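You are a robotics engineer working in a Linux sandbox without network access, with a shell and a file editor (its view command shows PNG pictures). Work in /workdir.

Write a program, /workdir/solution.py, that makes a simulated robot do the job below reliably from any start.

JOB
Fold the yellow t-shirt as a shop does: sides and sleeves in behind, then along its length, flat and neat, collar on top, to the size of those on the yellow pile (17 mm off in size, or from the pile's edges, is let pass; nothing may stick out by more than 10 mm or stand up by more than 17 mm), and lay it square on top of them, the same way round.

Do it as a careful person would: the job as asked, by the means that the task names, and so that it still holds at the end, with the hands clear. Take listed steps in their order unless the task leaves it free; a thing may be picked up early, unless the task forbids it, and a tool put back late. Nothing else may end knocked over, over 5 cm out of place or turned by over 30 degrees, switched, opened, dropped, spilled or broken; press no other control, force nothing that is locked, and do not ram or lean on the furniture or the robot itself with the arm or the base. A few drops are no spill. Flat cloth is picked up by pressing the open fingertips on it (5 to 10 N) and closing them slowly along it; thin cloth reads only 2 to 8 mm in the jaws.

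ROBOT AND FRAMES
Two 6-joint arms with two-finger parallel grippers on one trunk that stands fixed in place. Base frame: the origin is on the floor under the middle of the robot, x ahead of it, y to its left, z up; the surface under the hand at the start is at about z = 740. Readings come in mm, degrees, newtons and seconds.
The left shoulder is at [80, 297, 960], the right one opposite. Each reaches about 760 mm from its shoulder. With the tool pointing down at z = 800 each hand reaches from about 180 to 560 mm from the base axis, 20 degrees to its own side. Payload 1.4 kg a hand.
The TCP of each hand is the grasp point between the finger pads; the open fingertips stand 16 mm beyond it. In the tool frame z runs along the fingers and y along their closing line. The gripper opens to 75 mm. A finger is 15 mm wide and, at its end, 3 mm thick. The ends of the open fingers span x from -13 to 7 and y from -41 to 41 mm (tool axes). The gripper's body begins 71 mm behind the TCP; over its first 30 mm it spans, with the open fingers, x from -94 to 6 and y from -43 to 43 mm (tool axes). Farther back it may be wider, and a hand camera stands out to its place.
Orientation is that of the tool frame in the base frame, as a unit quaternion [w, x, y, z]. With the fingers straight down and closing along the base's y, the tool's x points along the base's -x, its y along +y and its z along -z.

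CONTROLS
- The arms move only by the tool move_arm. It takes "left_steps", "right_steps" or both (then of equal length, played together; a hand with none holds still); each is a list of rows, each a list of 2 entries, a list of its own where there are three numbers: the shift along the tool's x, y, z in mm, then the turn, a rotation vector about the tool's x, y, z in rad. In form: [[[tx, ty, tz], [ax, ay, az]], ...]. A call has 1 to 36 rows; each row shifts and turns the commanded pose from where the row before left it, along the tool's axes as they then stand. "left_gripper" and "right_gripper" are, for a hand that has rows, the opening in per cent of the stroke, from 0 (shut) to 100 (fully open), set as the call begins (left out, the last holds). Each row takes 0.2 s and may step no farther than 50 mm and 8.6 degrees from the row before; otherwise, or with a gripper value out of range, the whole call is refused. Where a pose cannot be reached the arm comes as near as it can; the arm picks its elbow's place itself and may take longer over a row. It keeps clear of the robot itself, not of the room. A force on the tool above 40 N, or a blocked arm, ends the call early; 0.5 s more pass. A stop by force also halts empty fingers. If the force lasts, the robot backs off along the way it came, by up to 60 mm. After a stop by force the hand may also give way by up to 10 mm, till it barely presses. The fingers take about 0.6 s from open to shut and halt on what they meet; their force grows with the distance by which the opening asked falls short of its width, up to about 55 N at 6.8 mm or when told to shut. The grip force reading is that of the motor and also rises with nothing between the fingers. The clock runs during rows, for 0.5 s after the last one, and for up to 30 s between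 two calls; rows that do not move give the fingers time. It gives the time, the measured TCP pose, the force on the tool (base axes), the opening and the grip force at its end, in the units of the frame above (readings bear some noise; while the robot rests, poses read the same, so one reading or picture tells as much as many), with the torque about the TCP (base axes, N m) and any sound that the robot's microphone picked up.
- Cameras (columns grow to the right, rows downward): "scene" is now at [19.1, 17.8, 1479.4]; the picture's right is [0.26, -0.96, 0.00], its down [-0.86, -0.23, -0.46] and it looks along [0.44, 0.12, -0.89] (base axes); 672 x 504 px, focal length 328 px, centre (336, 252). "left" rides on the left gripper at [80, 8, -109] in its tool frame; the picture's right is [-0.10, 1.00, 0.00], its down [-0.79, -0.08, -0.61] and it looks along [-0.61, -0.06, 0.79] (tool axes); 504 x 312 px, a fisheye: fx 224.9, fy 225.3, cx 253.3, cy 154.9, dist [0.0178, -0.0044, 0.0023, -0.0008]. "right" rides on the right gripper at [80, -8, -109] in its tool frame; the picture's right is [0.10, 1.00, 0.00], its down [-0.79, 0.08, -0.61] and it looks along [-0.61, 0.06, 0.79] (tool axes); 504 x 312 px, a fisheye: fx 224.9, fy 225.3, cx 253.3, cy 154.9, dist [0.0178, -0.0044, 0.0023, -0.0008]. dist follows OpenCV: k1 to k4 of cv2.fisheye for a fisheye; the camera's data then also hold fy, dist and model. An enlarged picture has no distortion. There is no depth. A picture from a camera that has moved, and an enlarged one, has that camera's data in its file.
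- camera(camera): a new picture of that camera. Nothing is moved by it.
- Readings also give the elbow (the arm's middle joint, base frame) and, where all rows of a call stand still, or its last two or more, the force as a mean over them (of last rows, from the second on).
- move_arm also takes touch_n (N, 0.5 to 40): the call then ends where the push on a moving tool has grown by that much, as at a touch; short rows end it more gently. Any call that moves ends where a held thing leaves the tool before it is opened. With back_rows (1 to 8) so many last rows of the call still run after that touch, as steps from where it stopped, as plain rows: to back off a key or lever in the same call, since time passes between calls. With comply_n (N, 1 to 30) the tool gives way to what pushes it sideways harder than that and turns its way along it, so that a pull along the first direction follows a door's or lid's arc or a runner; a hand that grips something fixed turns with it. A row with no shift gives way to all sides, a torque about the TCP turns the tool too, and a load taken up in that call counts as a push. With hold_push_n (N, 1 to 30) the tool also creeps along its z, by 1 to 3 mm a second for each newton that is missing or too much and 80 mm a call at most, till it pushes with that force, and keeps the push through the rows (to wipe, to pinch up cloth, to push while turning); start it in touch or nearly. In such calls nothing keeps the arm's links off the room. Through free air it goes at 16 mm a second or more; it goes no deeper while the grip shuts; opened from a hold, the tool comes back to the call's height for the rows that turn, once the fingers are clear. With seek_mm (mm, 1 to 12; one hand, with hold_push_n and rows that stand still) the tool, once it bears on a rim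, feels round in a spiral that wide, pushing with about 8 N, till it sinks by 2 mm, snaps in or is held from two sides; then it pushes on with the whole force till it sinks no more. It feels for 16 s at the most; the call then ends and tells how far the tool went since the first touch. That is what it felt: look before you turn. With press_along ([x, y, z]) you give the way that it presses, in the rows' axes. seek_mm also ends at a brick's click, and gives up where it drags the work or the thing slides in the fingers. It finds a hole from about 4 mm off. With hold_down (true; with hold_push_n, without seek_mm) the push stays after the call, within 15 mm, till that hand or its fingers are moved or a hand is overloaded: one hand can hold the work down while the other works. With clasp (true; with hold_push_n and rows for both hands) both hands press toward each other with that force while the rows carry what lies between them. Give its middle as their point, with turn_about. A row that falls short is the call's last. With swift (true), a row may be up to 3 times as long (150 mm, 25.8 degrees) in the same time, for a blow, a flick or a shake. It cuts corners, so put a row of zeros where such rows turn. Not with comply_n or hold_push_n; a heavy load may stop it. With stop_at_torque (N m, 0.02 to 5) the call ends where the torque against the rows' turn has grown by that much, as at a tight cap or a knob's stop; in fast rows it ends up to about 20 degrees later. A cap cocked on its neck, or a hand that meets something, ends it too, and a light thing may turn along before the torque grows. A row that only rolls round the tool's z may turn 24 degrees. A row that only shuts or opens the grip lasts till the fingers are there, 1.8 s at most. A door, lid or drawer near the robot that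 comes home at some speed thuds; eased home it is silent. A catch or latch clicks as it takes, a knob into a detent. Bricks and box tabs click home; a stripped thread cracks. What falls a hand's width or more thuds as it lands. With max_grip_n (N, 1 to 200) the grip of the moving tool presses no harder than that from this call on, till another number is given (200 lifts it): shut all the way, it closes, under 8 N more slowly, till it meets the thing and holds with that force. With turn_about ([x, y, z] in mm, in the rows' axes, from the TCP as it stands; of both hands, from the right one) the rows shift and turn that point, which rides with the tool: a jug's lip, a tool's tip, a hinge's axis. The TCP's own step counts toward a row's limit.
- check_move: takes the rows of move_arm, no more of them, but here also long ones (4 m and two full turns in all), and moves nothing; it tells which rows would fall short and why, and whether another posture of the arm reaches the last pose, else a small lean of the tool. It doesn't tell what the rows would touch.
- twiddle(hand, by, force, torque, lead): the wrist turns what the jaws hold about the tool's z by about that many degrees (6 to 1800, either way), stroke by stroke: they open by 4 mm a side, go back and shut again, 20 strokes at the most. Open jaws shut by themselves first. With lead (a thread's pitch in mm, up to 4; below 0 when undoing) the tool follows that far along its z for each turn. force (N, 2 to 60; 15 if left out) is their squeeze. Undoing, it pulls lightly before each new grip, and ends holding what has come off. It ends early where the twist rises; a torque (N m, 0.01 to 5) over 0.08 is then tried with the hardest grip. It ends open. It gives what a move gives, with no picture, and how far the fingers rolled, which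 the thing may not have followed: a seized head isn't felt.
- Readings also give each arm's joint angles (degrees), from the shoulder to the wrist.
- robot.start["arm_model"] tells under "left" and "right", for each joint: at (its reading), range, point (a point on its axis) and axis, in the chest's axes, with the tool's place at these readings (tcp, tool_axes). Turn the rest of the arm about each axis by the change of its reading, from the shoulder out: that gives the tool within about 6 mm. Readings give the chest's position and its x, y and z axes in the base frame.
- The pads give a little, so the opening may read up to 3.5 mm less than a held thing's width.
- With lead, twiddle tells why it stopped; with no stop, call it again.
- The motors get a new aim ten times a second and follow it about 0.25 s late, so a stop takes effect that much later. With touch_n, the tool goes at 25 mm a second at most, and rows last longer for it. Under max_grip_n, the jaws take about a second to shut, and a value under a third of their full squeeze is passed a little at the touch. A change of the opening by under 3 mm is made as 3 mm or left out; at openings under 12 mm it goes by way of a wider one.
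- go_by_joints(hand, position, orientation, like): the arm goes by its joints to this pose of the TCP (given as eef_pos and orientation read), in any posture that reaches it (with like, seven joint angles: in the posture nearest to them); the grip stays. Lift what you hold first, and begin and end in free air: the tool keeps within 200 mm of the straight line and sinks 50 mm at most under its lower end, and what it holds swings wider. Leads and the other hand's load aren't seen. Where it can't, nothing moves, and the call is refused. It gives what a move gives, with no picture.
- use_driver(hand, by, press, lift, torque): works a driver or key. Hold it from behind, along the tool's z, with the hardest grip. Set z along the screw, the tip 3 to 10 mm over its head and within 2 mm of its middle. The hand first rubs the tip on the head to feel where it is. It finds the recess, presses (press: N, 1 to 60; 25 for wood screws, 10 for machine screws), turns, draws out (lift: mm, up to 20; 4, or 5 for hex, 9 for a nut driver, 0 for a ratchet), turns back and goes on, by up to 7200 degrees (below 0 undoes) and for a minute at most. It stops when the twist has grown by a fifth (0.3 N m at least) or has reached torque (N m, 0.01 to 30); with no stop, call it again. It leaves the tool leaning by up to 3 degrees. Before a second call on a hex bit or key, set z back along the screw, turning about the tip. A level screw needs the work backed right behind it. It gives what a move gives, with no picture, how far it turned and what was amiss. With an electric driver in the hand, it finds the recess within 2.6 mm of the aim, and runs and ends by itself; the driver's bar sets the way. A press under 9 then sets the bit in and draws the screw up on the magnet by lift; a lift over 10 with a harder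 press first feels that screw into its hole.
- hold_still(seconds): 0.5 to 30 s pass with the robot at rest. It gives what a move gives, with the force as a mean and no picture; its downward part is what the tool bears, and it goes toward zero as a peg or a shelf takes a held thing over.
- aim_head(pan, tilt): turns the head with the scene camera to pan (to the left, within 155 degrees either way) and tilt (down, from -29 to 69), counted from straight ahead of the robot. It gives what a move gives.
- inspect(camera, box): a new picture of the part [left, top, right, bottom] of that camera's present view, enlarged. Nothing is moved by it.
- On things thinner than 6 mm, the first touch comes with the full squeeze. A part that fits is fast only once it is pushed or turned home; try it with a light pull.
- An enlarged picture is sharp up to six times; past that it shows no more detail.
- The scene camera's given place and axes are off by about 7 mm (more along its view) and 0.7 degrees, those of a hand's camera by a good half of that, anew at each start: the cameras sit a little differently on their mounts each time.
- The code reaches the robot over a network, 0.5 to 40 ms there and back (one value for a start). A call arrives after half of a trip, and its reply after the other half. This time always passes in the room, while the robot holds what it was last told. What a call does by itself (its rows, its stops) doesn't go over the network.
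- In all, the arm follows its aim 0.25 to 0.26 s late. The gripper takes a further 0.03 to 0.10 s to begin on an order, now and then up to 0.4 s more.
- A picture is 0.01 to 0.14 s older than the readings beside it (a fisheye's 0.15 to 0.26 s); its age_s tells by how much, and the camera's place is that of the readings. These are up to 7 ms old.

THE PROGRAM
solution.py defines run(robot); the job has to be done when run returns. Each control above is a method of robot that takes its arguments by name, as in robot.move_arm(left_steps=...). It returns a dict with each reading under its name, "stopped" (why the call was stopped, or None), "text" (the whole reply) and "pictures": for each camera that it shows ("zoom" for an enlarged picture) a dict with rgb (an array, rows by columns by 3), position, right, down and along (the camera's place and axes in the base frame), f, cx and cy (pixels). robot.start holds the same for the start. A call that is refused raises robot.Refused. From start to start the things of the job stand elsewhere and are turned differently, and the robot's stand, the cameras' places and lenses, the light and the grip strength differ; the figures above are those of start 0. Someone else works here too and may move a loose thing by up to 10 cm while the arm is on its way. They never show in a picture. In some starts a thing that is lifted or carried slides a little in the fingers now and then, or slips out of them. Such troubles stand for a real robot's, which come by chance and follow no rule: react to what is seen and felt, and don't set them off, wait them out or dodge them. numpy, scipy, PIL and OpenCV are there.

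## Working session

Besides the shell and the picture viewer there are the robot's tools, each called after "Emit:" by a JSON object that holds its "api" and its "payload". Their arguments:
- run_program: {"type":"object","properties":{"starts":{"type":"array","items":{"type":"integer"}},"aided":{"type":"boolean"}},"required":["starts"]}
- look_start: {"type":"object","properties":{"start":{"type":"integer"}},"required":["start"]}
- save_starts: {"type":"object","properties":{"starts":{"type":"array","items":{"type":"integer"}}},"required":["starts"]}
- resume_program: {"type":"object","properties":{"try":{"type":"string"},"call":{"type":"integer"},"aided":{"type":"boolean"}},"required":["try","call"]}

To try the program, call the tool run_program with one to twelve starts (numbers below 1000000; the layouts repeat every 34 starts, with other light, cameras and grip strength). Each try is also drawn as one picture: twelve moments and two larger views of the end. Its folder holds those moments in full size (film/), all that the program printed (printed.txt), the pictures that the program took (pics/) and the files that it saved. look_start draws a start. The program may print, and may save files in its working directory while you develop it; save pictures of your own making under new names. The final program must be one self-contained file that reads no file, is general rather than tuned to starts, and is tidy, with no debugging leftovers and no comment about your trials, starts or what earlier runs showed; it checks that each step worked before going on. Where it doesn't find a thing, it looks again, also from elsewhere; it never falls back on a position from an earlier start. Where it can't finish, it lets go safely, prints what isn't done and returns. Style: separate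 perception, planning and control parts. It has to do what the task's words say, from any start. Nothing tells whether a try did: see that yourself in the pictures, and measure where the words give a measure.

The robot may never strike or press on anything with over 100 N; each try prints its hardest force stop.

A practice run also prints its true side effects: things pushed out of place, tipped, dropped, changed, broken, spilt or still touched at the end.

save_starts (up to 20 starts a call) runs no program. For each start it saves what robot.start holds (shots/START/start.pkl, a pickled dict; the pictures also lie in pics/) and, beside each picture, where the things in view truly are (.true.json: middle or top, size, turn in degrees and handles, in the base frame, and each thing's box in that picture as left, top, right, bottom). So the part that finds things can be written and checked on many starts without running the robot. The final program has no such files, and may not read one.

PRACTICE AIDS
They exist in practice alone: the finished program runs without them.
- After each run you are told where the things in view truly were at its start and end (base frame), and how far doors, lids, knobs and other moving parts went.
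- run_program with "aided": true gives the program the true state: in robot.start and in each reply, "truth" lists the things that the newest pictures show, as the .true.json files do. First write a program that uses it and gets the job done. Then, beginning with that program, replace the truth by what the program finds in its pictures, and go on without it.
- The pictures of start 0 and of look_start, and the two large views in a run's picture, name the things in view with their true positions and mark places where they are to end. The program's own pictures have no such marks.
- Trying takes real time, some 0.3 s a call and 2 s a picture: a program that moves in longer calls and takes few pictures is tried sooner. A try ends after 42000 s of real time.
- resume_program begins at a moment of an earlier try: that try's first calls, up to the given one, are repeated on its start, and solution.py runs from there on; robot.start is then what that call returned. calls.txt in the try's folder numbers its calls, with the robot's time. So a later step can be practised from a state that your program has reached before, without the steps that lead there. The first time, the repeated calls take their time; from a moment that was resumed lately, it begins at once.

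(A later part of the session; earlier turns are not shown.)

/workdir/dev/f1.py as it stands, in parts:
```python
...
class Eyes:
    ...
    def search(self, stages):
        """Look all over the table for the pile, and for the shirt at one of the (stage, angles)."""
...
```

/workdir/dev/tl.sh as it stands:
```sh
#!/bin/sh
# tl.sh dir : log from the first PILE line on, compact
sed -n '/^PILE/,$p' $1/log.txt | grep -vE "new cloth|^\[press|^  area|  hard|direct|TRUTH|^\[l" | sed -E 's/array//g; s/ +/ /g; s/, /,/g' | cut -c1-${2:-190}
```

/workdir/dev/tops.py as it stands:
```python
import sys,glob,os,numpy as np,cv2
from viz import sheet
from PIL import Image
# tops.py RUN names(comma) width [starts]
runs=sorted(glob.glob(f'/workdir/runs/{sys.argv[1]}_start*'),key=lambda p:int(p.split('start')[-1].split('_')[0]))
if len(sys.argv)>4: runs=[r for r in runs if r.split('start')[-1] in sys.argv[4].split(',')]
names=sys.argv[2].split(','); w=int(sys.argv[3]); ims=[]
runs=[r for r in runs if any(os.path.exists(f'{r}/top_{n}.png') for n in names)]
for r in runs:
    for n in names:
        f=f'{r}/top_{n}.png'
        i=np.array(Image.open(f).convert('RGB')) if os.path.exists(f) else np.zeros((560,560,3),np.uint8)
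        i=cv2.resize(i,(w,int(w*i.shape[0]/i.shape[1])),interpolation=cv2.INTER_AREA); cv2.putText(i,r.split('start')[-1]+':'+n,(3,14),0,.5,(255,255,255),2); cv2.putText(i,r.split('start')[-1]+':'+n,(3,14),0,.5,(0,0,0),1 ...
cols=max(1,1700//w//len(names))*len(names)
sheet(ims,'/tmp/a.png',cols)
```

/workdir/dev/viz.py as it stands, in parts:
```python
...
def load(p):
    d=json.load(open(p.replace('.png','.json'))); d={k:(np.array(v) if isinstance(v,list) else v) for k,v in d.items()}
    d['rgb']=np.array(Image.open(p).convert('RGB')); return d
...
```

```bash
cd /workdir/runs; for s in 1078 1118 1154 1331 1258; do echo "=== $s"; /workdir/dev/tl.sh 030_start$s 150 | grep -vE "right sees|^ r tip|^ print|^ union|^PILE" | sed -E "s/\{'miss.*//; s/'cost.*//"; done
```

```text
=== 1078
PLAN Slide {'corner': -1,'at': 160.0,
 landed {'right': (([-1.3,7.7,-3.9]),7.0,10.4)}
folded: at [ 382.9 -104.3] -19.7 shift [ -9.5 -11.3] 6.0 left [ 80. 97. 100. 103. 101. 99. 96. 91. 88.] right [ -84. -102. -100. -99. -98. -97. -94. -
PLAN Tow to [ 555.2 -401. ] -26
 landed {'right': (([ 0.5,7.7,-8.3]),7.6,9.3)}
 tow grip [155.8 -72.4] left 267 turn -6 clamp -2 9
 leg to 210 hand [-157.8 204. ] tail [-179.5 194.6] dist 219 cost 1.2 
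 edges [-11.2 -44.8 5.7] share 0.56
 leg to 165 hand [-125.7 162.3] tail [-119.7 79.3] dist 154 cost 13.5 
 edges [ 22.9 -22.7 -6.3] share 0.37
 leg to 125 hand [-67.1 143.1] tail [-66.5 52.6] dist 156 cost 9.7 
 edges [ 28.8 -13.4 -12.4] share 0.56
 leg to 90 hand [-35.1 112.5] tail [-37.5 49.1] dist 171 cost 5.0 
 SLAB top ([535,-419,771],-26,0)
 edges [ 16.3 -18.6 6.1] share 0.29
 leg to 14 hand [-27.9 83. ] tail [-38.1 48.1] dist 194 cost 3.3 
 SLAB top ([535,-428,771],-29,0)
 SLAB bottom ([544,-415,750],-28,0)
 finish off [8.7 1.5] pull 0
VARIANT (786.0,40,8,15) place [ 540. -408.1] -24.0 mapped (([-1.3,0.9]),-1.7292315534730847)
SURVEY (([19. ,13.7]),0.26902834572825896) misfit [19.4 14.2]
NUDGE side -1 at [ 50. -91.2] by (([-20.1,-19.5]),0.0)
 landed {'right': (([ 4.3,15.8,-0.7]),3.8,14.1)}
 MISSED ['right']
 SLAB top ([535,-427,771],-29,0)
 landed {'right': (([ 3.8,12.1,-0.6]),4.0,9.1)}
SURVEY (([12.7,6.7]),0.479885508024978) misfit [13.4 7.5]
NUDGE side -1 at [ 50. -91.2] by (([-13.7,-13.2]),0.0)
 landed {'right': (([ 6.6,10.3,0.4]),4.8,9.1)}
SURVEY (([ 6.1,-1.4]),-2.527640737517629) misfit [9.8 6. ]
=== 1118
PLAN Slide {'corner': -1,'at': 151.7,
 landed {'right': (([ 0.4,6.7,-9.2]),6.6,10.4)}
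folded: at [316. -40.5] -20.2 shift [2.5 2.8] 0.9 left [88. 93. 92. 91. 92. 92. 90. 86. 82.] right [-91. -93. -91. -92. -93. -91. -88. -88. -83.] end 
PLAN Tow to [ 497. -331.9] -21
 landed {'right': (([-6.8,7.9,-7.8]),7.3,9.2)}
 tow grip [148.9 -66.8] left 264 turn -1 clamp -2 8
 leg to 210 hand [-154.5 199.1] tail [-163.1 206.8] dist 213 cost 0.6 
 edges [-12.3 -44.5 10. ] share 0.63
 leg to 165 hand [-129.1 160.1] tail [-117.3 87.7] dist 146 cost 7.8 
 edges [ 16. -20.8 -4.3] share 0.76
 leg to 125 hand [-71. 143.9] tail [-71.3 57.4] dist 150 cost 8.1 
 edges [ 21.1 -11.6 -8.4] share 0.57
 leg to 90 hand [-48.6 110.9] tail [-44.8 50.1] dist 159 cost 2.2 
 SLAB top ([484,-345,771],-21,0)
 edges [15.6 -9.9 -9. ] share 0.59
 leg to 14 hand [-40.3 79.6] tail [-29.2 42.5] dist 167 cost 1.5 
 SLAB top ([483,-348,771],-21,0)
 finish off [-5.3 4.2] pull 7
 SHORT [('right',"row 1 (row 1: the arm can't take that pose from this posture; short by 0.0 mm and 3.0 degrees)")]
VARIANT (785.0,54,7,22) place [ 482.3 -339.3] -19.3 mapped (([-1. ,0.1]),-1.8578655127797674)
SURVEY (([14.6,0.9]),-3.3511080605925088) misfit [19.6 6.9]
NUDGE side -1 at [ 50. -75.2] by (([ -8.3,-16. ]),3.1654760516622673)
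 landed {'right': (([ 9.8,16.4,-0.6]),6.3,11.0)}
SURVEY (([11.4,-1. ]),-0.9577360185164991) misfit [12.8 2.7]
NUDGE side 1 at [50. 76.2] by (([-9.3,9. ]),0.0)
 landed {'right': (([ -7.9,-12.2,0.1]),6.6,10.5)}
SURVEY (([3.5,8. ]),3.8293614833533525) misfit [ 9.2 14.8]
NUDGE side -1 at [165. -71.2] by (([ 0.,-13.]),-3.795845392741711)
 landed {'right': (([-1.8,7.5,0.9]),9.8,13.1)}
SURVEY (([10.3,-3.7]),-2.068510590486852) misfit [13.4 7.4]
=== 1154
PLAN Slide {'corner': 1,'at': 106.0,
 landed {'right': (([-9.3,6.7,-1.9]),5.7,14.9)}
folded: at [ 520.6 -168.1] 56.0 shift [ 3.9 -13.7] -1.2 left [105. 104. 103. 101. 99. 97. 100. 106. 111.] right [ -78. -96. -102. -104. -101. -102. -9
PLAN Tow to [ 448.3 -303.5] -13
 landed {'right': (([0.7,9.3,4.6]),4.2,6.8)}
 MISSED ['right']
 landed {'right': (([-1. ,6.3,4.9]),4.6,6.8)}
 tow grip [ 54.7 -86.4] left 307 turn -69 clamp -17 33
 leg to 210 hand [202.2 223.2] tail [-38.8 291.1] dist 227 cost 4.9 
 edges [ 28.8 -39.8 -24.3] share 0.89
 leg to 165 hand [192.7 76.7] tail [ 34. 114.2] dist 183 cost 4.4 
 edges [ 28.7 -61.9 -39.3] share 0.61
 leg to 125 hand [160.8 34.5] tail [34.9 76.9] dist 191 cost 4.0 
 edges [ 26.9 -50.4 -8.7] share 0.34
 leg to 90 hand [123.1 14.7] tail [30.2 53.9] dist 197 cost 3.0 
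 edges [-18.8 -28.4 30.4] share 0.52
 leg to 14 hand [91.8 2.7] tail [24.2 37.5] dist 204 cost 2.4 
 finish off [-10.3 -32.5] pull 0
VARIANT (786.0,54,4,22) place [ 449.1 -304.5] -11.4 mapped (([-1. ,0.6]),-1.4440114831476478)
SURVEY (([ 5.8,-23.4]),-17.227030381239388) misfit [31.4 54.4]
NUDGE side 1 at [170. 91.1] by (([-0.,38.]),17.13501906063118)
 landed {'right': (([ -7.2,-16.4,4.7]),4.6,6.7)}
SURVEY (([11.7,-7.3]),-7.958011348205531) misfit [23.5 21.6]
NUDGE side 1 at [170. 91.1] by (([ 0.,20.]),7.788645027559625)
 landed {'right': (([ -4.8,-14.7,5.3]),4.2,5.1)}
 MISSED ['right']
 landed {'right': (([ -9.7,-18.2,3.4]),9.1,6.4)}
SURVEY (([17.2,1.7]),1.170934939592712) misfit [18.9 3.8]
NUDGE side -1 at [ 50. -85.1] by (([-12.9,-12.5]),0.0)
 landed {'right': (([ 5.1,17.2,2.9]),5.3,7.9)}
SURVEY (([ 9. ,-6.2]),0.6836858644416566) misfit [10. 7.4]
=== 1331
PLAN Slide {'corner': 1,'at': 124.4,
 landed {'right': (([-1.5,9.7,-2.9]),5.9,9.3)}
folded: at [ 507.2 -355. ] 13.7 shift [ 4. -3.9] 2.1 left [94. 98. 97. 95. 97. 98. 97. 97. 88.] right [ -93. -96. -98. -100. -98. -97. -96. -97. -93.]
PLAN Tow to [ 365.2 -521.2] -18
 landed {'right': (([ 3.3,-4.6,-4. ]),3.8,8.0)}
 MISSED ['right']
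 landed {'right': (([ 6.2,-3.3,-4. ]),3.1,9.5)}
 MISSED ['right']
 ASTRAY [('right',([-14.8,2.5,-17.5]))]
 landed {'right': (([ 0.1,-1.6,-3.6]),4.5,6.6)}
 tow grip [ 49.7 -93.4] left 330 turn -32 clamp -1 21
 leg to 210 hand [233.4 223.1] tail [127.5 298.5] dist 236 cost 0.3 
 edges [-11.3 -7.5 6.7] share 0.49
 leg to 165 hand [169.7 119.8] tail [ 87.6 129.8] dist 183 cost 0.3 
 edges [-4.7 -4.3 3.1] share 0.69
 leg to 125 hand [139.1 87.2] tail [ 74.4 100. ] dist 194 cost 0.3 
 edges [-7. -1.8 -0.1] share 0.76
 leg to 90 hand [109.1 62.7] tail [54.8 74.2] dist 199 cost 0.4 
 SLAB top ([368,-527,771],-18,0)
 edges [ -3.2 -12. 2.1] share 0.66
 leg to 14 hand [83.5 35.4] tail [41.7 42.5] dist 203 cost 0.9 
 finish off [-5.4 0.3] pull 0
VARIANT (786.0,54,4,22) place [ 365.5 -522. ] -16.9 mapped (([-0.6,0.6]),-1.485145369537662)
SURVEY (([13.1,5.2]),-3.3741248409192224) misfit [18.1 11.2]
NUDGE side -1 at [ 50. -81.1] by (([ -8.8,-16.8]),3.4089742094824658)
 landed {'right': (([ 7.2,17.1,4. ]),4.2,8.8)}
 MISSED ['right']
 landed {'right': (([ 6. ,22.1,2.8]),5.6,9.1)}
SURVEY (([ 4.9,-2.9]),-1.2473990071551668) misfit [6.8 5.2]
=== 1258
PLAN Slide {'corner': 1,'at': 103.8,
 landed {'right': (([-1.1,9.9,-8.2]),6.5,15.8)}
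folded: at [ 405.6 -138.2] 38.6 shift [8.7 8.6] -1.0 left [ 89. 94. 94. 116. 115. 108. 98. 90. 72.] right [ -97. -97. -94. -96. -96. -99. -101. -102. 
PLAN Tow to [ 360.6 -363.8] 20
 landed {'right': (([-5.1,6.7,-4.8]),6.5,7.8)}
 tow grip [ 50.2 -71.4] left 326 turn -19 clamp -2 10
 leg to 210 hand [246.9 203. ] tail [197.2 258.7] dist 220 cost 0.1 
 edges [-7.2 6.4 2.6] share 0.92
 leg to 165 hand [168. 122.5] tail [116.3 126.4] dist 177 cost 0.0 
 edges [-3.4 -0.2 -0.8] share 0.90
 leg to 125 hand [136.5 89. ] tail [90.8 94.1] dist 182 cost 0.0 
 edges [-6.3 11.4 0.4] share 0.86
 leg to 90 hand [105.9 64.9] tail [64.3 82. ] dist 193 cost 1.1 
 edges [-6.2 8.5 0.4] share 0.65
 leg to 14 hand [86. 29.5] tail [34.3 59. ] dist 197 cost 3.8 
 finish off [ 2.1 -5.4] pull 0
VARIANT (786.0,40,8,15) place [ 362.1 -364.8] 21.0 mapped (([-1. ,1.4]),-1.3921201673553014)
SURVEY (([ 9.5,-1.9]),3.7190331099103275) misfit [15. 8.6]
NUDGE side 1 at [50. 85.2] by (([-4.7,14.2]),-3.5741684189243585)
 landed {'right': (([ 9.4,-14. ,-0.5]),5.5,13.4)}
SURVEY (([6.4,2.3]),-0.4719754161612002) misfit [7.1 3.1]
```

```bash
cd /workdir/dev; python3 tops.py 030 end1 400; python3 - <<'E'
import pickle,glob,numpy as np
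np.set_printoptions(precision=0,suppress=True,linewidth=200)
d=pickle.load(open('/workdir/runs/030_start1231/survey3.pkl','rb'))
print(d['truth'])
E
```

```text
{'shirt': {'name': 'yellow t-shirt', 'centre': [302.0, -392.0, 794.0], 'corners': [[177.0, -434.0, 791.0], [380.0, -532.0, 778.0], [443.0, -357.0, 782.0], [244.0, -268.0, 797.0]], 'top_z': 821.0, 'own_corners': [[375.0, -367.0, 791.0], [321.0, -430.0, 789.0], [392.0, -383.0, 793.0], [339.0, -346.0, 790.0]], 'lies_open': 0.31, 'neck': [424.0, -443.0, 776.0]}, 'top': ([309.0, -401.0, 771.0], -27.0, 0), 'bottom': ([317.0, -397.0, 750.0], -30.0, 0)}
```

View /tmp/a.png

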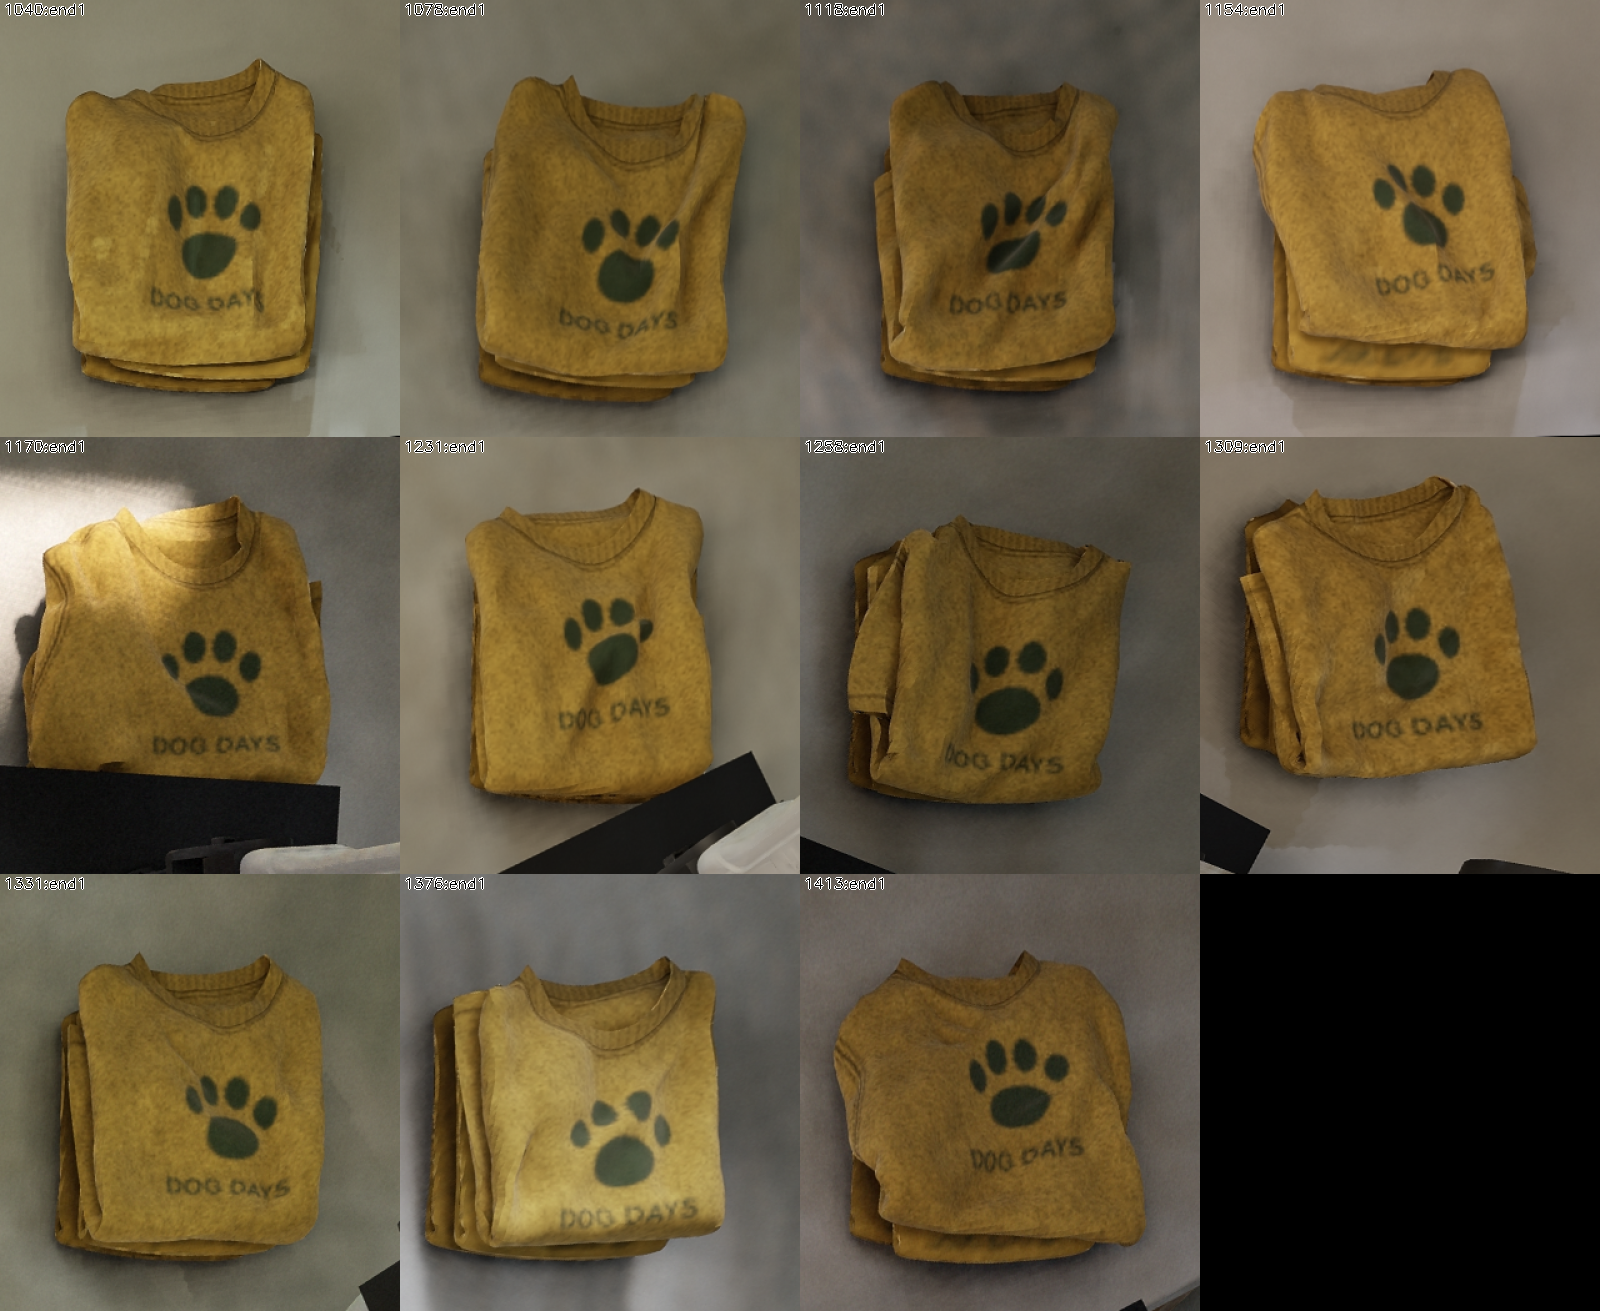

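```bash
cd /workdir/dev; cat > ends.py <<'E'
import sys,glob,re,ast,numpy as np
# ends.py RUN : truth in the frame of the top slab at each survey
np.set_printoptions(precision=0,suppress=True,linewidth=200)
def rot(a): a=np.radians(a); return np.array([[np.cos(a),np.sin(a)],[-np.sin(a),np.cos(a)]])
for d in sorted(glob.glob(f'/workdir/runs/{sys.argv[1]}_start*'),key=lambda p:int(p.split('start')[-1])):
    print('==',d.split('/')[-1]); top=top0=None; T=None
    for l in open(d+'/log.txt'):
        m=re.match(r'\s+SLAB top (.*)',l)
        if m: top=ast.literal_eval(m.group(1)); top0=top0 or top
        m=re.match(r'\s+TRUTH top (\d+) centre (\[.*?\]) corners (\[\[.*?\]\]) neck (\[.*?\]|None)',l)
        if m: T=[ast.literal_eval(x) for x in m.groups()]
        if l.startswith('folded:') and T: print('   table top',T[0]-740,'mid',T[1][2]-740, re.search(r'end \d+ width \d+',l).group(0))
        if l.startswith('SURVEY') and T:
            loc=lambda p:(np.array(p)[...,:2]-top[0][:2])@rot(top[1]).T
            c=loc(T[2]); z=np.array(T[2])[:,2]; o=np.argsort(np.arctan2(c[:,1],c[:,0])); c=c[o]; z=z[o]
            s=re.findall(r'-?[\d.]+',l)[:3]
            print('   top',T[0]-782,'mid',T[1][2]-782,'c',loc(T[1]),'corners',' '.join(f'({a:.0f},{b:.0f},{k-782})' for (a,b),k in zip(c,z)),'neck',loc(T[3]),T[3][2]-782,'| survey',[round(float(x)) for x in s],'slab',((np.array(top[0])-top0[0])[:2]@rot(top0[1]).T),top[1]-top0[1])
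E
python3 ends.py 030; grep -h "truly\|side effect\|Not done\|Looking\|measures" ../runs/030_start*/printed.txt | head -20; cat ../runs/030_start1231/printed.txt
```

```text
== 030_start1040
   table top 36 mid 13 end 241 width 196
   table top 37 mid 13 end 238 width 196
   top 39 mid 11 c [-2. 31.] corners (-100,-61,15) (117,-67,-5) (105,121,0) (-100,118,21) neck [121.  31.] -1 | survey [12, 3, 1] slab [  4. -18.] -1
   top 35 mid 10 c [-6. 30.] corners (-101,-66,10) (113,-70,-4) (102,121,-1) (-108,112,26) neck [120.  28.] 0 | survey [10, 1, 1] slab [  4. -18.] -1
   top 35 mid 10 c [-8. 29.] corners (-104,-66,8) (111,-72,-3) (101,120,1) (-109,113,25) neck [119.  26.] 0 | survey [8, 0, 0] slab [  4. -18.] -1
== 030_start1078
   table top 44 mid 14 end 230 width 193
   table top 45 mid 13 end 233 width 196
   top 42 mid 11 c [ 2. 24.] corners (-83,-78,15) (119,-75,14) (108,104,17) (-97,115,14) neck [118.  15.] 1 | survey [19, 14, 0] slab [ 4. -9.] -4
   top 40 mid 11 c [-8. 13.] corners (-98,-94,10) (109,-86,10) (96,101,11) (-108,99,15) neck [113.   5.] 1 | survey [13, 7, 0] slab [ 4. -8.] -4
   top 41 mid 11 c [-16.   5.] corners (-107,-99,13) (99,-96,11) (90,91,11) (-115,93,16) neck [105.  -5.] 1 | survey [6, -1, -3] slab [ 4. -8.] -4
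== 030_start1118
   table top 44 mid 14 end 230 width 179
   table top 41 mid 14 end 230 width 183
   top 42 mid 12 c [-1. 14.] corners (-90,-81,22) (111,-86,-6) (104,102,11) (-102,103,13) neck [118.  12.] 0 | survey [15, 1, -3] slab [ 0. -4.] -1
   top 41 mid 12 c [-4. 10.] corners (-98,-80,14) (111,-86,-5) (100,103,12) (-108,95,12) neck [118.  12.] 0 | survey [11, -1, -1] slab [ 0. -4.] -1
   top 38 mid 12 c [-12.  14.] corners (-92,-86,25) (114,-75,2) (83,114,7) (-118,91,11) neck [111.  22.] 1 | survey [4, 8, 4] slab [ 0. -4.] -1
   top 41 mid 12 c [-8.  8.] corners (-89,-89,23) (103,-91,-2) (94,95,15) (-115,88,16) neck [114.   4.] 1 | survey [10, -4, -2] slab [ 0. -4.] -1
== 030_start1154
   table top 44 mid 15 end 238 width 184
   table top 44 mid 15 end 237 width 202
   top 38 mid 11 c [  2. -24.] corners (-111,-93,20) (75,-132,-41) (113,51,15) (-73,85,5) neck [110. -75.] -6 | survey [6, -23, -17] slab [0. 0.] 0
   top 37 mid 11 c [12. -7.] corners (-99,-92,13) (129,-97,-22) (98,107,11) (-74,85,2) neck [124. -12.] -20 | survey [12, -7, -8] slab [0. 0.] 0
   top 38 mid 9 c [16.  3.] corners (-81,-95,10) (147,-62,-23) (111,106,-10) (-79,78,10) neck [123.  20.] -29 | survey [17, 2, 1] slab [0. 0.] 0
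   top 38 mid 9 c [ 8. -3.] corners (-95,-100,14) (142,-72,-18) (106,101,-1) (-83,76,1) neck [123.  12.] -23 | survey [9, -6, 1] slab [0. 0.] 0
== 030_start1170
   table top 47 mid 15 end 234 width 210
   table top 47 mid 15 end 232 width 209
   top 31 mid 3 c [-8. 50.] corners (-109,-61,16) (108,-62,8) (98,138,-5) (-92,146,-16) neck [129.  24.] -11 | survey [3, 12, 4] slab [ -3. -14.] 5
   top 27 mid 3 c [-5. 42.] corners (-108,-63,16) (105,-75,3) (105,120,2) (-84,147,-25) neck [129.   9.] -9 | survey [8, 7, -5] slab [ -2. -13.] 0
   top 29 mid 6 c [-7. 35.] corners (-107,-78,16) (108,-77,2) (101,118,6) (-90,141,-13) neck [128.   9.] -10 | survey [7, -1, -3] slab [ -3. -15.] 1
   top 33 mid 4 c [-5. 39.] corners (-104,-76,21) (112,-67,5) (94,132,-4) (-86,145,-11) neck [131.  27.] -13 | survey [11, 8, 1] slab [ -3. -15.] 1
== 030_start1200
   table top 58 mid 14 end 273 width 228
   table top 50 mid 13 end 285 width 168
   table top 50 mid 13 end 284 width 168
   table top 50 mid 13 end 284 width 168
   table top 50 mid 13 end 285 width 168
   table top 50 mid 13 end 284 width 167
   table top 50 mid 13 end 286 width 168
   table top 50 mid 13 end 285 width 168
   table top 50 mid 13 end 284 width 168
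   table top 50 mid 13 end 285 width 168
== 030_start1231
   table top 43 mid 14 end 251 width 184
   table top 41 mid 14 end 250 width 187
   top 37 mid 12 c [-12.   2.] corners (-104,-89,25) (125,-84,-4) (108,90,7) (-120,83,16) neck [122.  13.] -6 | survey [1, -1, 0] slab [0. 0.] 0
   top 38 mid 12 c [-11.  10.] corners (-102,-88,12) (131,-66,-7) (98,109,-4) (-119,89,14) neck [121.  35.] -5 | survey [2, 15, 5] slab [0. 0.] 0
   top 39 mid 12 c [-10.   5.] corners (-103,-89,9) (123,-84,-4) (99,100,0) (-118,89,15) neck [122.  15.] -6 | survey [1, 4, 0] slab [0. 0.] 0
== 030_start1258
   table top 41 mid 14 end 224 width 192
   table top 42 mid 13 end 223 width 192
   top 41 mid 13 c [-7. -4.] corners (-98,-85,18) (86,-111,-5) (110,61,7) (-96,79,9) neck [111. -37.] 1 | survey [10, -2, 4] slab [0. 0.] 0
   top 40 mid 13 c [-11.   2.] corners (-105,-78,15) (86,-109,-1) (106,64,10) (-99,93,12) neck [107. -33.] 2 | survey [6, 2, 0] slab [0. 0.] 0
== 030_start1309
   table top 39 mid 13 end 241 width 188
   table top 41 mid 13 end 236 width 197
   top 37 mid 12 c [-7. -2.] corners (-96,-104,23) (116,-82,0) (98,95,14) (-106,86,10) neck [119.  -3.] -2 | survey [12, -10, 1] slab [0. 0.] 0
   top 37 mid 11 c [-14.   3.] corners (-99,-101,23) (115,-69,9) (81,108,11) (-117,78,18) neck [109.  10.] 1 | survey [3, -3, 3] slab [0. 0.] 0
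   top 37 mid 11 c [-17.   7.] corners (-103,-94,24) (112,-65,10) (80,110,9) (-119,83,18) neck [107.  12.] 1 | survey [0, 3, 1] slab [0. 0.] 0
== 030_start1331
   table top 45 mid 14 end 234 width 186
   table top 40 mid 13 end 227 width 194
   top 35 mid 11 c [-3. 12.] corners (-104,-80,14) (114,-78,-1) (103,103,15) (-106,93,11) neck [118.   8.] -1 | survey [13, 5, -3] slab [-2. -2.] 0
   top 37 mid 12 c [-9.  1.] corners (-106,-92,13) (105,-88,-3) (92,98,11) (-114,82,13) neck [111.  -3.] 1 | survey [5, -3, -1] slab [-2. -2.] 0
== 030_start1376
   table top 43 mid 15 end 220 width 186
   table top 38 mid 14 end 216 width 194
   table top 38 mid 14 end 220 width 192
   top 38 mid 14 c [ -0. -10.] corners (-85,-102,16) (101,-96,2) (99,93,5) (-102,57,19) neck [107. -13.] 3 | survey [16, -12, 2] slab [0. 0.] 0
   top 36 mid 13 c [-12.   3.] corners (-94,-97,17) (97,-77,6) (83,106,-1) (-115,74,20) neck [94.  6.] 4 | survey [3, 4, 4] slab [0. 0.] 0
   top 34 mid 12 c [-9. -2.] corners (-95,-98,15) (103,-88,9) (90,98,0) (-109,74,13) neck [99. -4.] 4 | survey [4, -6, 1] slab [0. 0.] 0
== 030_start1413
   table top 56 mid 16 end 240 width 218
   table top 55 mid 16 end 242 width 222
   table top 55 mid 16 end 240 width 220
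   table top 55 mid 15 end 240 width 220
   top 33 mid 6 c [ 1. 47.] corners (-107,-66,13) (135,-57,14) (113,127,-15) (-88,137,7) neck [133.  39.] -17 | survey [-10, 0, -8] slab [-13. -16.] 0
   top 35 mid 7 c [-5. 38.] corners (-105,-93,0) (139,-54,9) (97,128,-16) (-106,116,14) neck [131.  45.] -15 | survey [-10, -4, -3] slab [-11. -15.] 1
   top 34 mid 4 c [-3. 49.] corners (-99,-88,12) (138,-36,-4) (112,123,-28) (-103,127,2) neck [119.  65.] -18 | survey [-2, 20, 4] slab [-11. -16.] 1
   top 47 mid 8 c [4. 8.] corners (-105,-117,-1) (131,-88,-24) (111,104,-10) (-90,97,22) neck [134.  19.] -21 | survey [-9, -6, -4] slab [-13.   0.] 2
The folded shirt measures 234 by 210 mm, which isn't the pile's size.
The folded shirt measures 273 by 228 mm, which isn't the pile's size.
Not done: the shirt is folded, but isn't on the pile (the shirt can't be found lying flat).
The folded shirt measures 251 by 184 mm, which isn't the pile's size.
Looking again: the cloth can't be taken up.
The folded shirt measures 240 by 218 mm, which isn't the pile's size.
Looking again: the cloth can't be taken up.
Looking again: the cloth can't be taken up.
The folded shirt measures 251 by 184 mm, which isn't the pile's size.
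```

```bash
cd /workdir/runs; for s in 026_start* 025_start*; do p=$(grep -h "^PLAN" $s/log.txt); echo "== $s $p | $(grep -h '^PILE' $s/log.txt)"; done | cut -c1-170; sed -n 293,342p ../dev/job11.py | cut -c1-250
```

```text
== 026_start462 PLAN cost 4.3 at 158 (array([361.6, -56.7]), -17) | PILE [ 519.1 -343.4] -16.6 share 1.00
== 026_start508 PLAN cost 11.4 at 144 (array([329.8, -80.8]), -12) | PILE [ 436.7 -312.6] -11.5 share 1.00
== 026_start534 PLAN cost 4.0 at 158 (array([ 405.7, -112.2]), -25) | PILE [ 522.3 -419.4] -24.8 share 1.00
== 026_start551 PLAN cost 0.0 at 50 (array([ 608. , -342.3]), -27) | PILE [ 288.7 -406.8] -27.2 share 1.00
== 026_start590 PLAN cost 4.5 at 50 (array([ 625.1, -203.6]), 19) | PILE [ 355.2 -341.1] -20.4 share 1.00
== 026_start637 PLAN cost 4.2 at 50 (array([ 618.4, -179.1]), 26) | PILE [ 366.3 -346.4] -13.9 share 1.00
== 026_start651 PLAN cost 4.8 at 50 (array([ 637.8, -402.2]), 1) | PILE [ 365.5 -522. ] -17.7 share 1.00
== 026_start696 PLAN cost 2.7 at 50 (array([ 595.6, -194.5]), 54) | PILE [ 453.3 -461.3] 14.4 share 1.00
== 026_start731 PLAN cost 0.0 at 50 (array([ 501.3, -202.8]), 28) | PILE [ 365.2 -506. ] 28.1 share 1.00
== 026_start751 PLAN cost 0.5 at 50 (array([ 575. , -139.7]), 26) | PILE [ 363.5 -378.1] 5.7 share 1.00
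== 026_start804 PLAN cost 0.2 at 50 (array([ 589.3, -169.7]), 2) | PILE [ 323.7 -381.6] 1.8 share 1.00
== 026_start844 PLAN cost 0.0 at 50 (array([ 542.6, -280.3]), 6) | PILE [ 304.1 -511.6] 6.4 share 1.00
== 025_start126 PLAN cost 4.0 at 158 (array([ 425.2, -117.9]), -26) | PILE [ 530.9 -424.1] -25.8 share 1.00
== 025_start166 PLAN cost 5.2 at 158 (array([364.1, -45.8]), -21) | PILE [ 498.4 -343.9] -21.1 share 1.00
== 025_start202 PLAN cost 10.0 at 158 (array([279.1, -57.4]), -11) | PILE [ 442.3 -299.7] -11.4 share 1.00
== 025_start206 PLAN cost 8.5 at 50 (array([ 679.7, -186.5]), -13) | PILE [ 404.9 -314.7] -13.4 share 1.00
== 025_start257 PLAN cost 8.5 at 50 (array([ 656.2, -358.4]), 10) | PILE [ 377.6 -447.3] -28.2 share 1.00
== 025_start272 PLAN cost 0.0 at 50 (array([532., -88.]), 21) | PILE [ 357.2 -371.9] 20.8 share 1.00
== 025_start311 PLAN cost 6.3 at 50 (array([ 642.3, -430.9]), 0) | PILE [ 376.1 -545.5] -18.5 share 1.00
== 025_start354 PLAN cost 0.0 at 50 (array([ 532., -152.]), 2) | PILE [ 277.2 -366.5] 2.4 share 1.00
== 025_start390 PLAN cost 6.1 at 50 (array([ 617.2, -236. ]), 51) | PILE [ 478.2 -479.4] 14.4 share 1.00
== 025_start425 PLAN cost 0.0 at 50 (array([ 515. , -192.2]), 28) | PILE [ 377.4 -498.1] 28.4 share 0.98
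== 025_start44 PLAN cost 0.0 at 50 (array([448.9,  15.9]), 29) | PILE [ 318.7 -291.5] 29.5 share 1.00
== 025_start88 PLAN cost 4.1 at 158 (array([382.4, -70.8]), -17) | PILE [ 533.4 -358.8] -17.4 share 1.00
    def drag(self, K, at, length, edges, Q, mask, field, top, tilt, mark):
        m = self.m; h = "right"; arm = m.arms[h]; way = np.sign(at - MIDDLE)
        T = centred(Q.at(110, 0), Q.angle, length)
        before = self.corners
        edge = float(np.interp(at, *edges["right"]))
        got = self.side_pinch(K, at, edge, field)
        pull = np.array([got[0] + 6 * way, edge + 41]); lever = pull - (MIDDLE, 0)
        grip = got + ((-12, 5) if way < 0 else (3, -2))
        frames, slip = tow_route(K, centred(Q.at(110, 0), Q.angle - 2 * way, length), pull)
        table = np.array([(*F.at(*pull), F.angle) for F in frames]); gone = np.r_[0, np.cumsum(np.linalg.norm(np.diff(table[:, :2], axis=0), axis=1))]; span = gone[-1]
        note(f"  drag at {at:.0f} grip {grip} span {span:.0f} turn {T.angle - K.angle:.0f} slip {slip[::8]} end {frames[-1].angle - T.angle:.1f} T {T.origin} {T.angle:.1f} clamp {np.array(self.clamp)}")
        def place(left):
            x, y, angle = (np.interp(span - left, gone, c) for c in table.T)
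            return Frame((x, y) - Frame((0, 0), angle).at(*pull), angle)
        def height(left): return np.interp(left, (8, 20, 34, 52, 280, 320, 400), (58, 76, 96, top, top, 76, 24))
        def goal(left): return self.holding(place(left), grip, height(left), np.interp(height(left), (24, 58), (18, tilt)))
        def route(a, b): return [goal(left) for left in np.linspace(a, b, int((a - b) / 24) + 2)[1:]]
        shots = {}
        def shoot(tag):
            shots[tag] = dict(arm.true_camera(Camera(self.robot.camera(camera=h)["pictures"][h])).__dict__, tip=arm.tip, corners=self.corners, slab=self.slab)
            pickle.dump((shots, K.origin, K.angle, T.origin, T.angle, length, before), open("shots.pkl", "wb"))
        def check(tag, guess, z=810):
            state(m, tag, [h])
            camera = self.zoom(rect(T, -70, 300, 200), 800); P, score = mark.find(camera, guess, z)
            note(f"  PRINT {tag} {T.local(P.at(length / 2, 0)) - (length / 2, 0)} {P.angle - T.angle:.1f} score {score:.2f} grip in it {P.local(arm.tip[:2])} planned {guess.angle - T.angle:.1f}")
            keep(tag, View([camera]), Q, [rect(Q, -6, 223)], z=800, u=(-60, 280), v=(-150, 220)); shoot(tag)
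        def truth_error():
            """where the centre has to go and by what it has to turn (aided)"""
            if self.corners is None: return np.zeros(2), 0.0
            def ordered(c, angle): l = Frame(c.mean(0), angle).local(c); return c[np.argsort(np.arctan2(l[:, 1], l[:, 0]))]
            a, b = ordered(before[:, :2], K.angle), ordered(self.corners[:, :2], T.angle)
            box = bearing((a[1] - a[0]) + (a[2] - a[3]) + np.array([[0, 1], [-1, 0]]) @ ((a[3] - a[0]) + (a[2] - a[1])))
            use = [i for i in range(4) if i != (0 if way < 0 else 1)]; p, q = a[use] - a[use].mean(0), b[use] - b[use].mean(0)
            turn = np.degrees(np.arctan2((p[:, 0] * q[:, 1] - p[:, 1] * q[:, 0]).sum(), (p * q).sum()))
            centre = b[use].mean(0) + Frame((0, 0), turn).at(*(a.mean(0) + 7 * direction(box) - a[use].mean(0)))
            slab = self.slab or (Q.at(108, 0), Q.angle)
            shift, by = slab[0] - centre, wrap(slab[1] - box - turn); note(f"  TRUE ERROR {-Frame((0, 0), T.angle).local(shift)} {-by:.1f}")
            return shift, by
        m.glide([self.holding(K, grip, 18, tilt)], step=20, rest=1); shoot("ref")
        m.glide([goal(span - 8)] + route(span - 8, 90), step=30); check("b", place(75), 815)
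        m.glide(route(90, 52) + [goal(34), goal(20), goal(8)], step=25); check("d", T)
        F = place(8)
        for tag in "ef":
            shift, by = truth_error(); shift = shift * min(1, 30 / (np.linalg.norm(shift) + 1e-6))
            F = centred(F.at(length / 2, 0) + shift, F.angle + np.clip(1.2 * by, -14, 14), length)
            m.glide([self.holding(F, grip, 58, tilt)], step=8); check(tag, T)
        truth_error()
        self.let_go(T)
        self.truth_error = truth_error
        return T
```

```bash
cd /workdir/runs; for s in 026_start462 026_start508 026_start534 025_start88 025_start126 025_start166 025_start202; do echo "== $s"; sed -n '/^PLAN/,$p' $s/log.txt | grep -E "drag at|TRUE ERROR|SLAB|PRINT|TRUTH" | sed -E 's/ +/ /g; s/own.*//' | cut -c1-200; done
```

```text
== 026_start462
 TRUTH top 783 
 drag at 158 grip [155.4 -61.1] span 332 turn -1 slip [-3.2 -2. -1.3 -0.8 -0.4] end -2.0 T [ 410.8 -311.2] -16.6 clamp [-0.8 10.4]
 TRUTH top 878 
 SLAB [526, -349, 771] -16 tilt 0
 SLAB [536, -349, 750] -19 tilt 0
 PRINT b [-52.8 41.8] -10.2 score 0.73 grip in it [146.5 -37. ] planned -1.8
 TRUTH top 837 
 SLAB [527, -350, 771] -17 tilt 0
 SLAB [536, -349, 750] -19 tilt 0
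 PRINT d [-15.1 3.6] -1.7 score 0.79 grip in it [160.1 -58.3] planned 0.0
 TRUE ERROR [-12.1 19.6] 16.2
 TRUTH top 837 
 SLAB [527, -350, 771] -17 tilt 0
 SLAB [536, -349, 750] -19 tilt 0
 PRINT e [-15.2 -13.2] -11.0 score 0.81 grip in it [164.5 -58.2] planned 0.0
 TRUE ERROR [-9.1 1.1] 7.4
 TRUTH top 839 
 SLAB [527, -351, 771] -17 tilt 0
 SLAB [536, -349, 750] -19 tilt 0
 PRINT f [-13.5 -17.3] -13.3 score 0.81 grip in it [165.2 -56.9] planned 0.0
 TRUE ERROR [-6.6 -3.3] 4.9
 TRUTH top 830 
 TRUE ERROR [-6.4 -1.8] 5.4
 PRINT end [-14.7 -13.2] -7.9 score 0.82
== 026_start508
 TRUTH top 783 
 drag at 144 grip [142.8 -58.5] span 259 turn -0 slip [-1.1 -1.3 -1.5 -1.6 -1.7] end -2.0 T [ 326.4 -290.2] -11.5 clamp [-0.9 10. ]
 TRUTH top 877 
 SLAB [452, -307, 771] -12 tilt 0
 SLAB [462, -308, 750] -14 tilt 0
 PRINT b [-44.4 59.2] 7.7 score 0.71 grip in it [124.3 -47.7] planned -1.3
 TRUTH top 834 
 SLAB [454, -312, 771] -11 tilt 0
 SLAB [462, -309, 750] -14 tilt 0
 PRINT d [-12.1 -6. ] -3.4 score 0.64 grip in it [143.4 -44.8] planned 0.0
 TRUE ERROR [-10.8 13.9] 7.0
 TRUTH top 832 
 SLAB [459, -321, 771] -13 tilt 0
 SLAB [464, -312, 750] -14 tilt 0
 PRINT e [ -5.2 -13.1] -8.3 score 0.64 grip in it [144. -46.4] planned 0.0
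 TRUE ERROR [-10.4 13.2] 5.6
 TRUTH top 834 
 SLAB [465, -342, 771] -18 tilt 0
 SLAB [465, -317, 750] -14 tilt 0
 PRINT f [ 5.2 -29.7] -13.2 score 0.65 grip in it [143.9 -46.8] planned 0.0
 TRUE ERROR [-8.2 14.4] 5.1
 TRUTH top 829 
 TRUE ERROR [-7.7 13.5] 4.1
 PRINT end [ 5.1 -25.3] -6.4 score 0.68
== 026_start534
 TRUTH top 782 
 drag at 158 grip [151.7 -67.1] span 339 turn -5 slip [ 21.1 6.7 -3.1 -9.8 -13.9] end -2.0 T [ 417.9 -371.1] -24.8 clamp [-0.9 10.1]
 TRUTH top 867 
 SLAB [535, -420, 771] -24 tilt 0
 SLAB [544, -414, 750] -28 tilt 0
 PRINT b [-39.9 54.8] 0.1 score 0.71 grip in it [144.8 -44.5] planned 4.7
 TRUTH top 827 
 SLAB [535, -420, 771] -24 tilt 0
 SLAB [544, -414, 750] -28 tilt 0
 PRINT d [-12.6 6.5] 5.6 score 0.91 grip in it [153.4 -69.4] planned 0.0
 TRUE ERROR [-7.1 18.5] 8.4
 TRUTH top 822 
 SLAB [535, -420, 771] -24 tilt 0
 SLAB [544, -414, 750] -28 tilt 0
 PRINT e [-17.2 -9.7] -5.0 score 0.90 grip in it [156.8 -66.4] planned 0.0
 TRUE ERROR [-8.6 2.6] 0.9
 TRUTH top 828 
 SLAB [535, -420, 771] -24 tilt 0
 SLAB [544, -414, 750] -28 tilt 0
 PRINT f [-10.4 -13. ] -1.1 score 0.87 grip in it [153.6 -68.5] planned 0.0
 TRUE ERROR [-3.4 -1.6] 2.2
 TRUTH top 822 
 TRUE ERROR [-3.9 -1.6] 2.0
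 PRINT end [-12.8 -11.9] -1.7 score 0.88
== 025_start88
 TRUTH top 784 
 drag at 158 grip [162.5 -42. ] span 351 turn -2 slip [-30.7 -13. -1.1 6.7 11.5] end 0.0 T [ 428.4 -326. ] -17.4
 TRUTH top 866 
 SLAB [526, -349, 771] -16 tilt 0
 SLAB [536, -349, 750] -19 tilt 0
 TRUTH top 868 
 SLAB [526, -349, 771] -16 tilt 0
 SLAB [536, -349, 750] -19 tilt 0
 PRINT b [-51.2 52.7] -6.4 score 0.82 grip in it [140. -47.1] planned -5.8
 TRUTH top 846 
 SLAB [526, -350, 771] -16 tilt 0
 SLAB [536, -349, 750] -19 tilt 0
 PRINT c [ 6.9 10.1] -11.0 score 0.85 grip in it [153.2 -42.1] planned -0.7
 TRUTH top 838 
 SLAB [526, -350, 771] -16 tilt 0
 SLAB [536, -349, 750] -19 tilt 0
 PRINT d [13.7 9.1] -10.2 score 0.81 grip in it [157.2 -44.1] planned 0.0
 TRUTH top 834 
 PRINT end [ 9.3 17. ] -3.4 score 0.85
== 025_start126
 TRUTH top 788 
 drag at 158 grip [165.7 -47. ] span 339 turn -2 slip [-19.5 -8.3 -1. 3.8 6.9] end 0.0 T [ 432.7 -376.7] -25.8
 TRUTH top 879 
 SLAB [535, -418, 771] -25 tilt 0
 SLAB [544, -413, 750] -28 tilt 0
 TRUTH top 879 
 SLAB [535, -418, 771] -25 tilt 0
 SLAB [544, -413, 750] -28 tilt 0
 PRINT b [-57.4 63. ] 6.8 score 0.77 grip in it [142.6 -64.1] planned -3.6
 TRUTH top 853 
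 SLAB [538, -425, 771] -23 tilt 0
 SLAB [545, -414, 750] -27 tilt 0
 PRINT c [-5.2 12.9] 2.1 score 0.91 grip in it [156.8 -58.8] planned -0.4
 TRUTH top 839 
 SLAB [538, -425, 771] -23 tilt 0
 SLAB [545, -414, 750] -27 tilt 0
 PRINT d [4.3 9.3] 1.3 score 0.92 grip in it [160.1 -57.7] planned 0.0
 TRUTH top 829 
 PRINT end [ 3.6 11.7] 4.4 score 0.85
== 025_start166
 TRUTH top 786 
 drag at 158 grip [162.1 -44. ] span 339 turn -3 slip [-23.1 -10.2 -1.6 4. 7.6] end 0.0 T [ 393.5 -303.5] -21.1
 TRUTH top 873 
 SLAB [484, -344, 771] -20 tilt 0
 SLAB [493, -341, 750] -23 tilt 0
 TRUTH top 873 
 SLAB [484, -345, 771] -20 tilt 0
 SLAB [493, -341, 750] -23 tilt 0
 PRINT b [-55.6 68.8] 5.0 score 0.78 grip in it [139.4 -63.9] planned -3.9
 TRUTH top 851 
 SLAB [484, -345, 771] -21 tilt 0
 SLAB [493, -341, 750] -23 tilt 0
 PRINT c [-1.3 26.8] 2.6 score 0.76 grip in it [147.6 -64.9] planned -0.5
 TRUTH top 838 
 SLAB [484, -345, 771] -21 tilt 0
 SLAB [493, -341, 750] -23 tilt 0
 PRINT d [ 5.2 19.1] 2.5 score 0.90 grip in it [155. -64.8] planned 0.0
 TRUTH top 830 
 PRINT end [ 2.3 24.1] 5.2 score 0.94
== 025_start202
 TRUTH top 778 
 drag at 158 grip [161. -25.] span 336 turn -2 slip [-64.9 -31.9 -5.5 14.5 25.7] end -4.2 T [ 337.4 -278.4] -11.4
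 TRUTH top 874 
 SLAB [452, -307, 771] -12 tilt 0
 SLAB [462, -308, 750] -14 tilt 0
 TRUTH top 876 
 SLAB [459, -315, 771] -11 tilt 0
 SLAB [463, -310, 750] -14 tilt 0
 PRINT b [-73.1 29.3] 2.1 score 0.80 grip in it [142.2 -38. ] planned -15.7
 TRUTH top 851 
 SLAB [471, -323, 771] -11 tilt 0
 SLAB [464, -311, 750] -14 tilt 0
 PRINT c [-8. 14.4] 8.6 score 0.84 grip in it [143.5 -43. ] planned -5.5
 TRUTH top 835 
 SLAB [474, -324, 771] -12 tilt 0
 SLAB [465, -311, 750] -14 tilt 0
 PRINT d [ 7.4 12.2] 10.2 score 0.86 grip in it [143.7 -45.3] planned 0.0
 TRUTH top 829 
 PRINT end [ 4.8 14.8] 11.4 score 0.86
```

```bash
cd /workdir/dev; python3 tops.py 030 follow2,follow3,follow4,follow5 330 1040,1078,1118,1154
```

```text
(no output)
```

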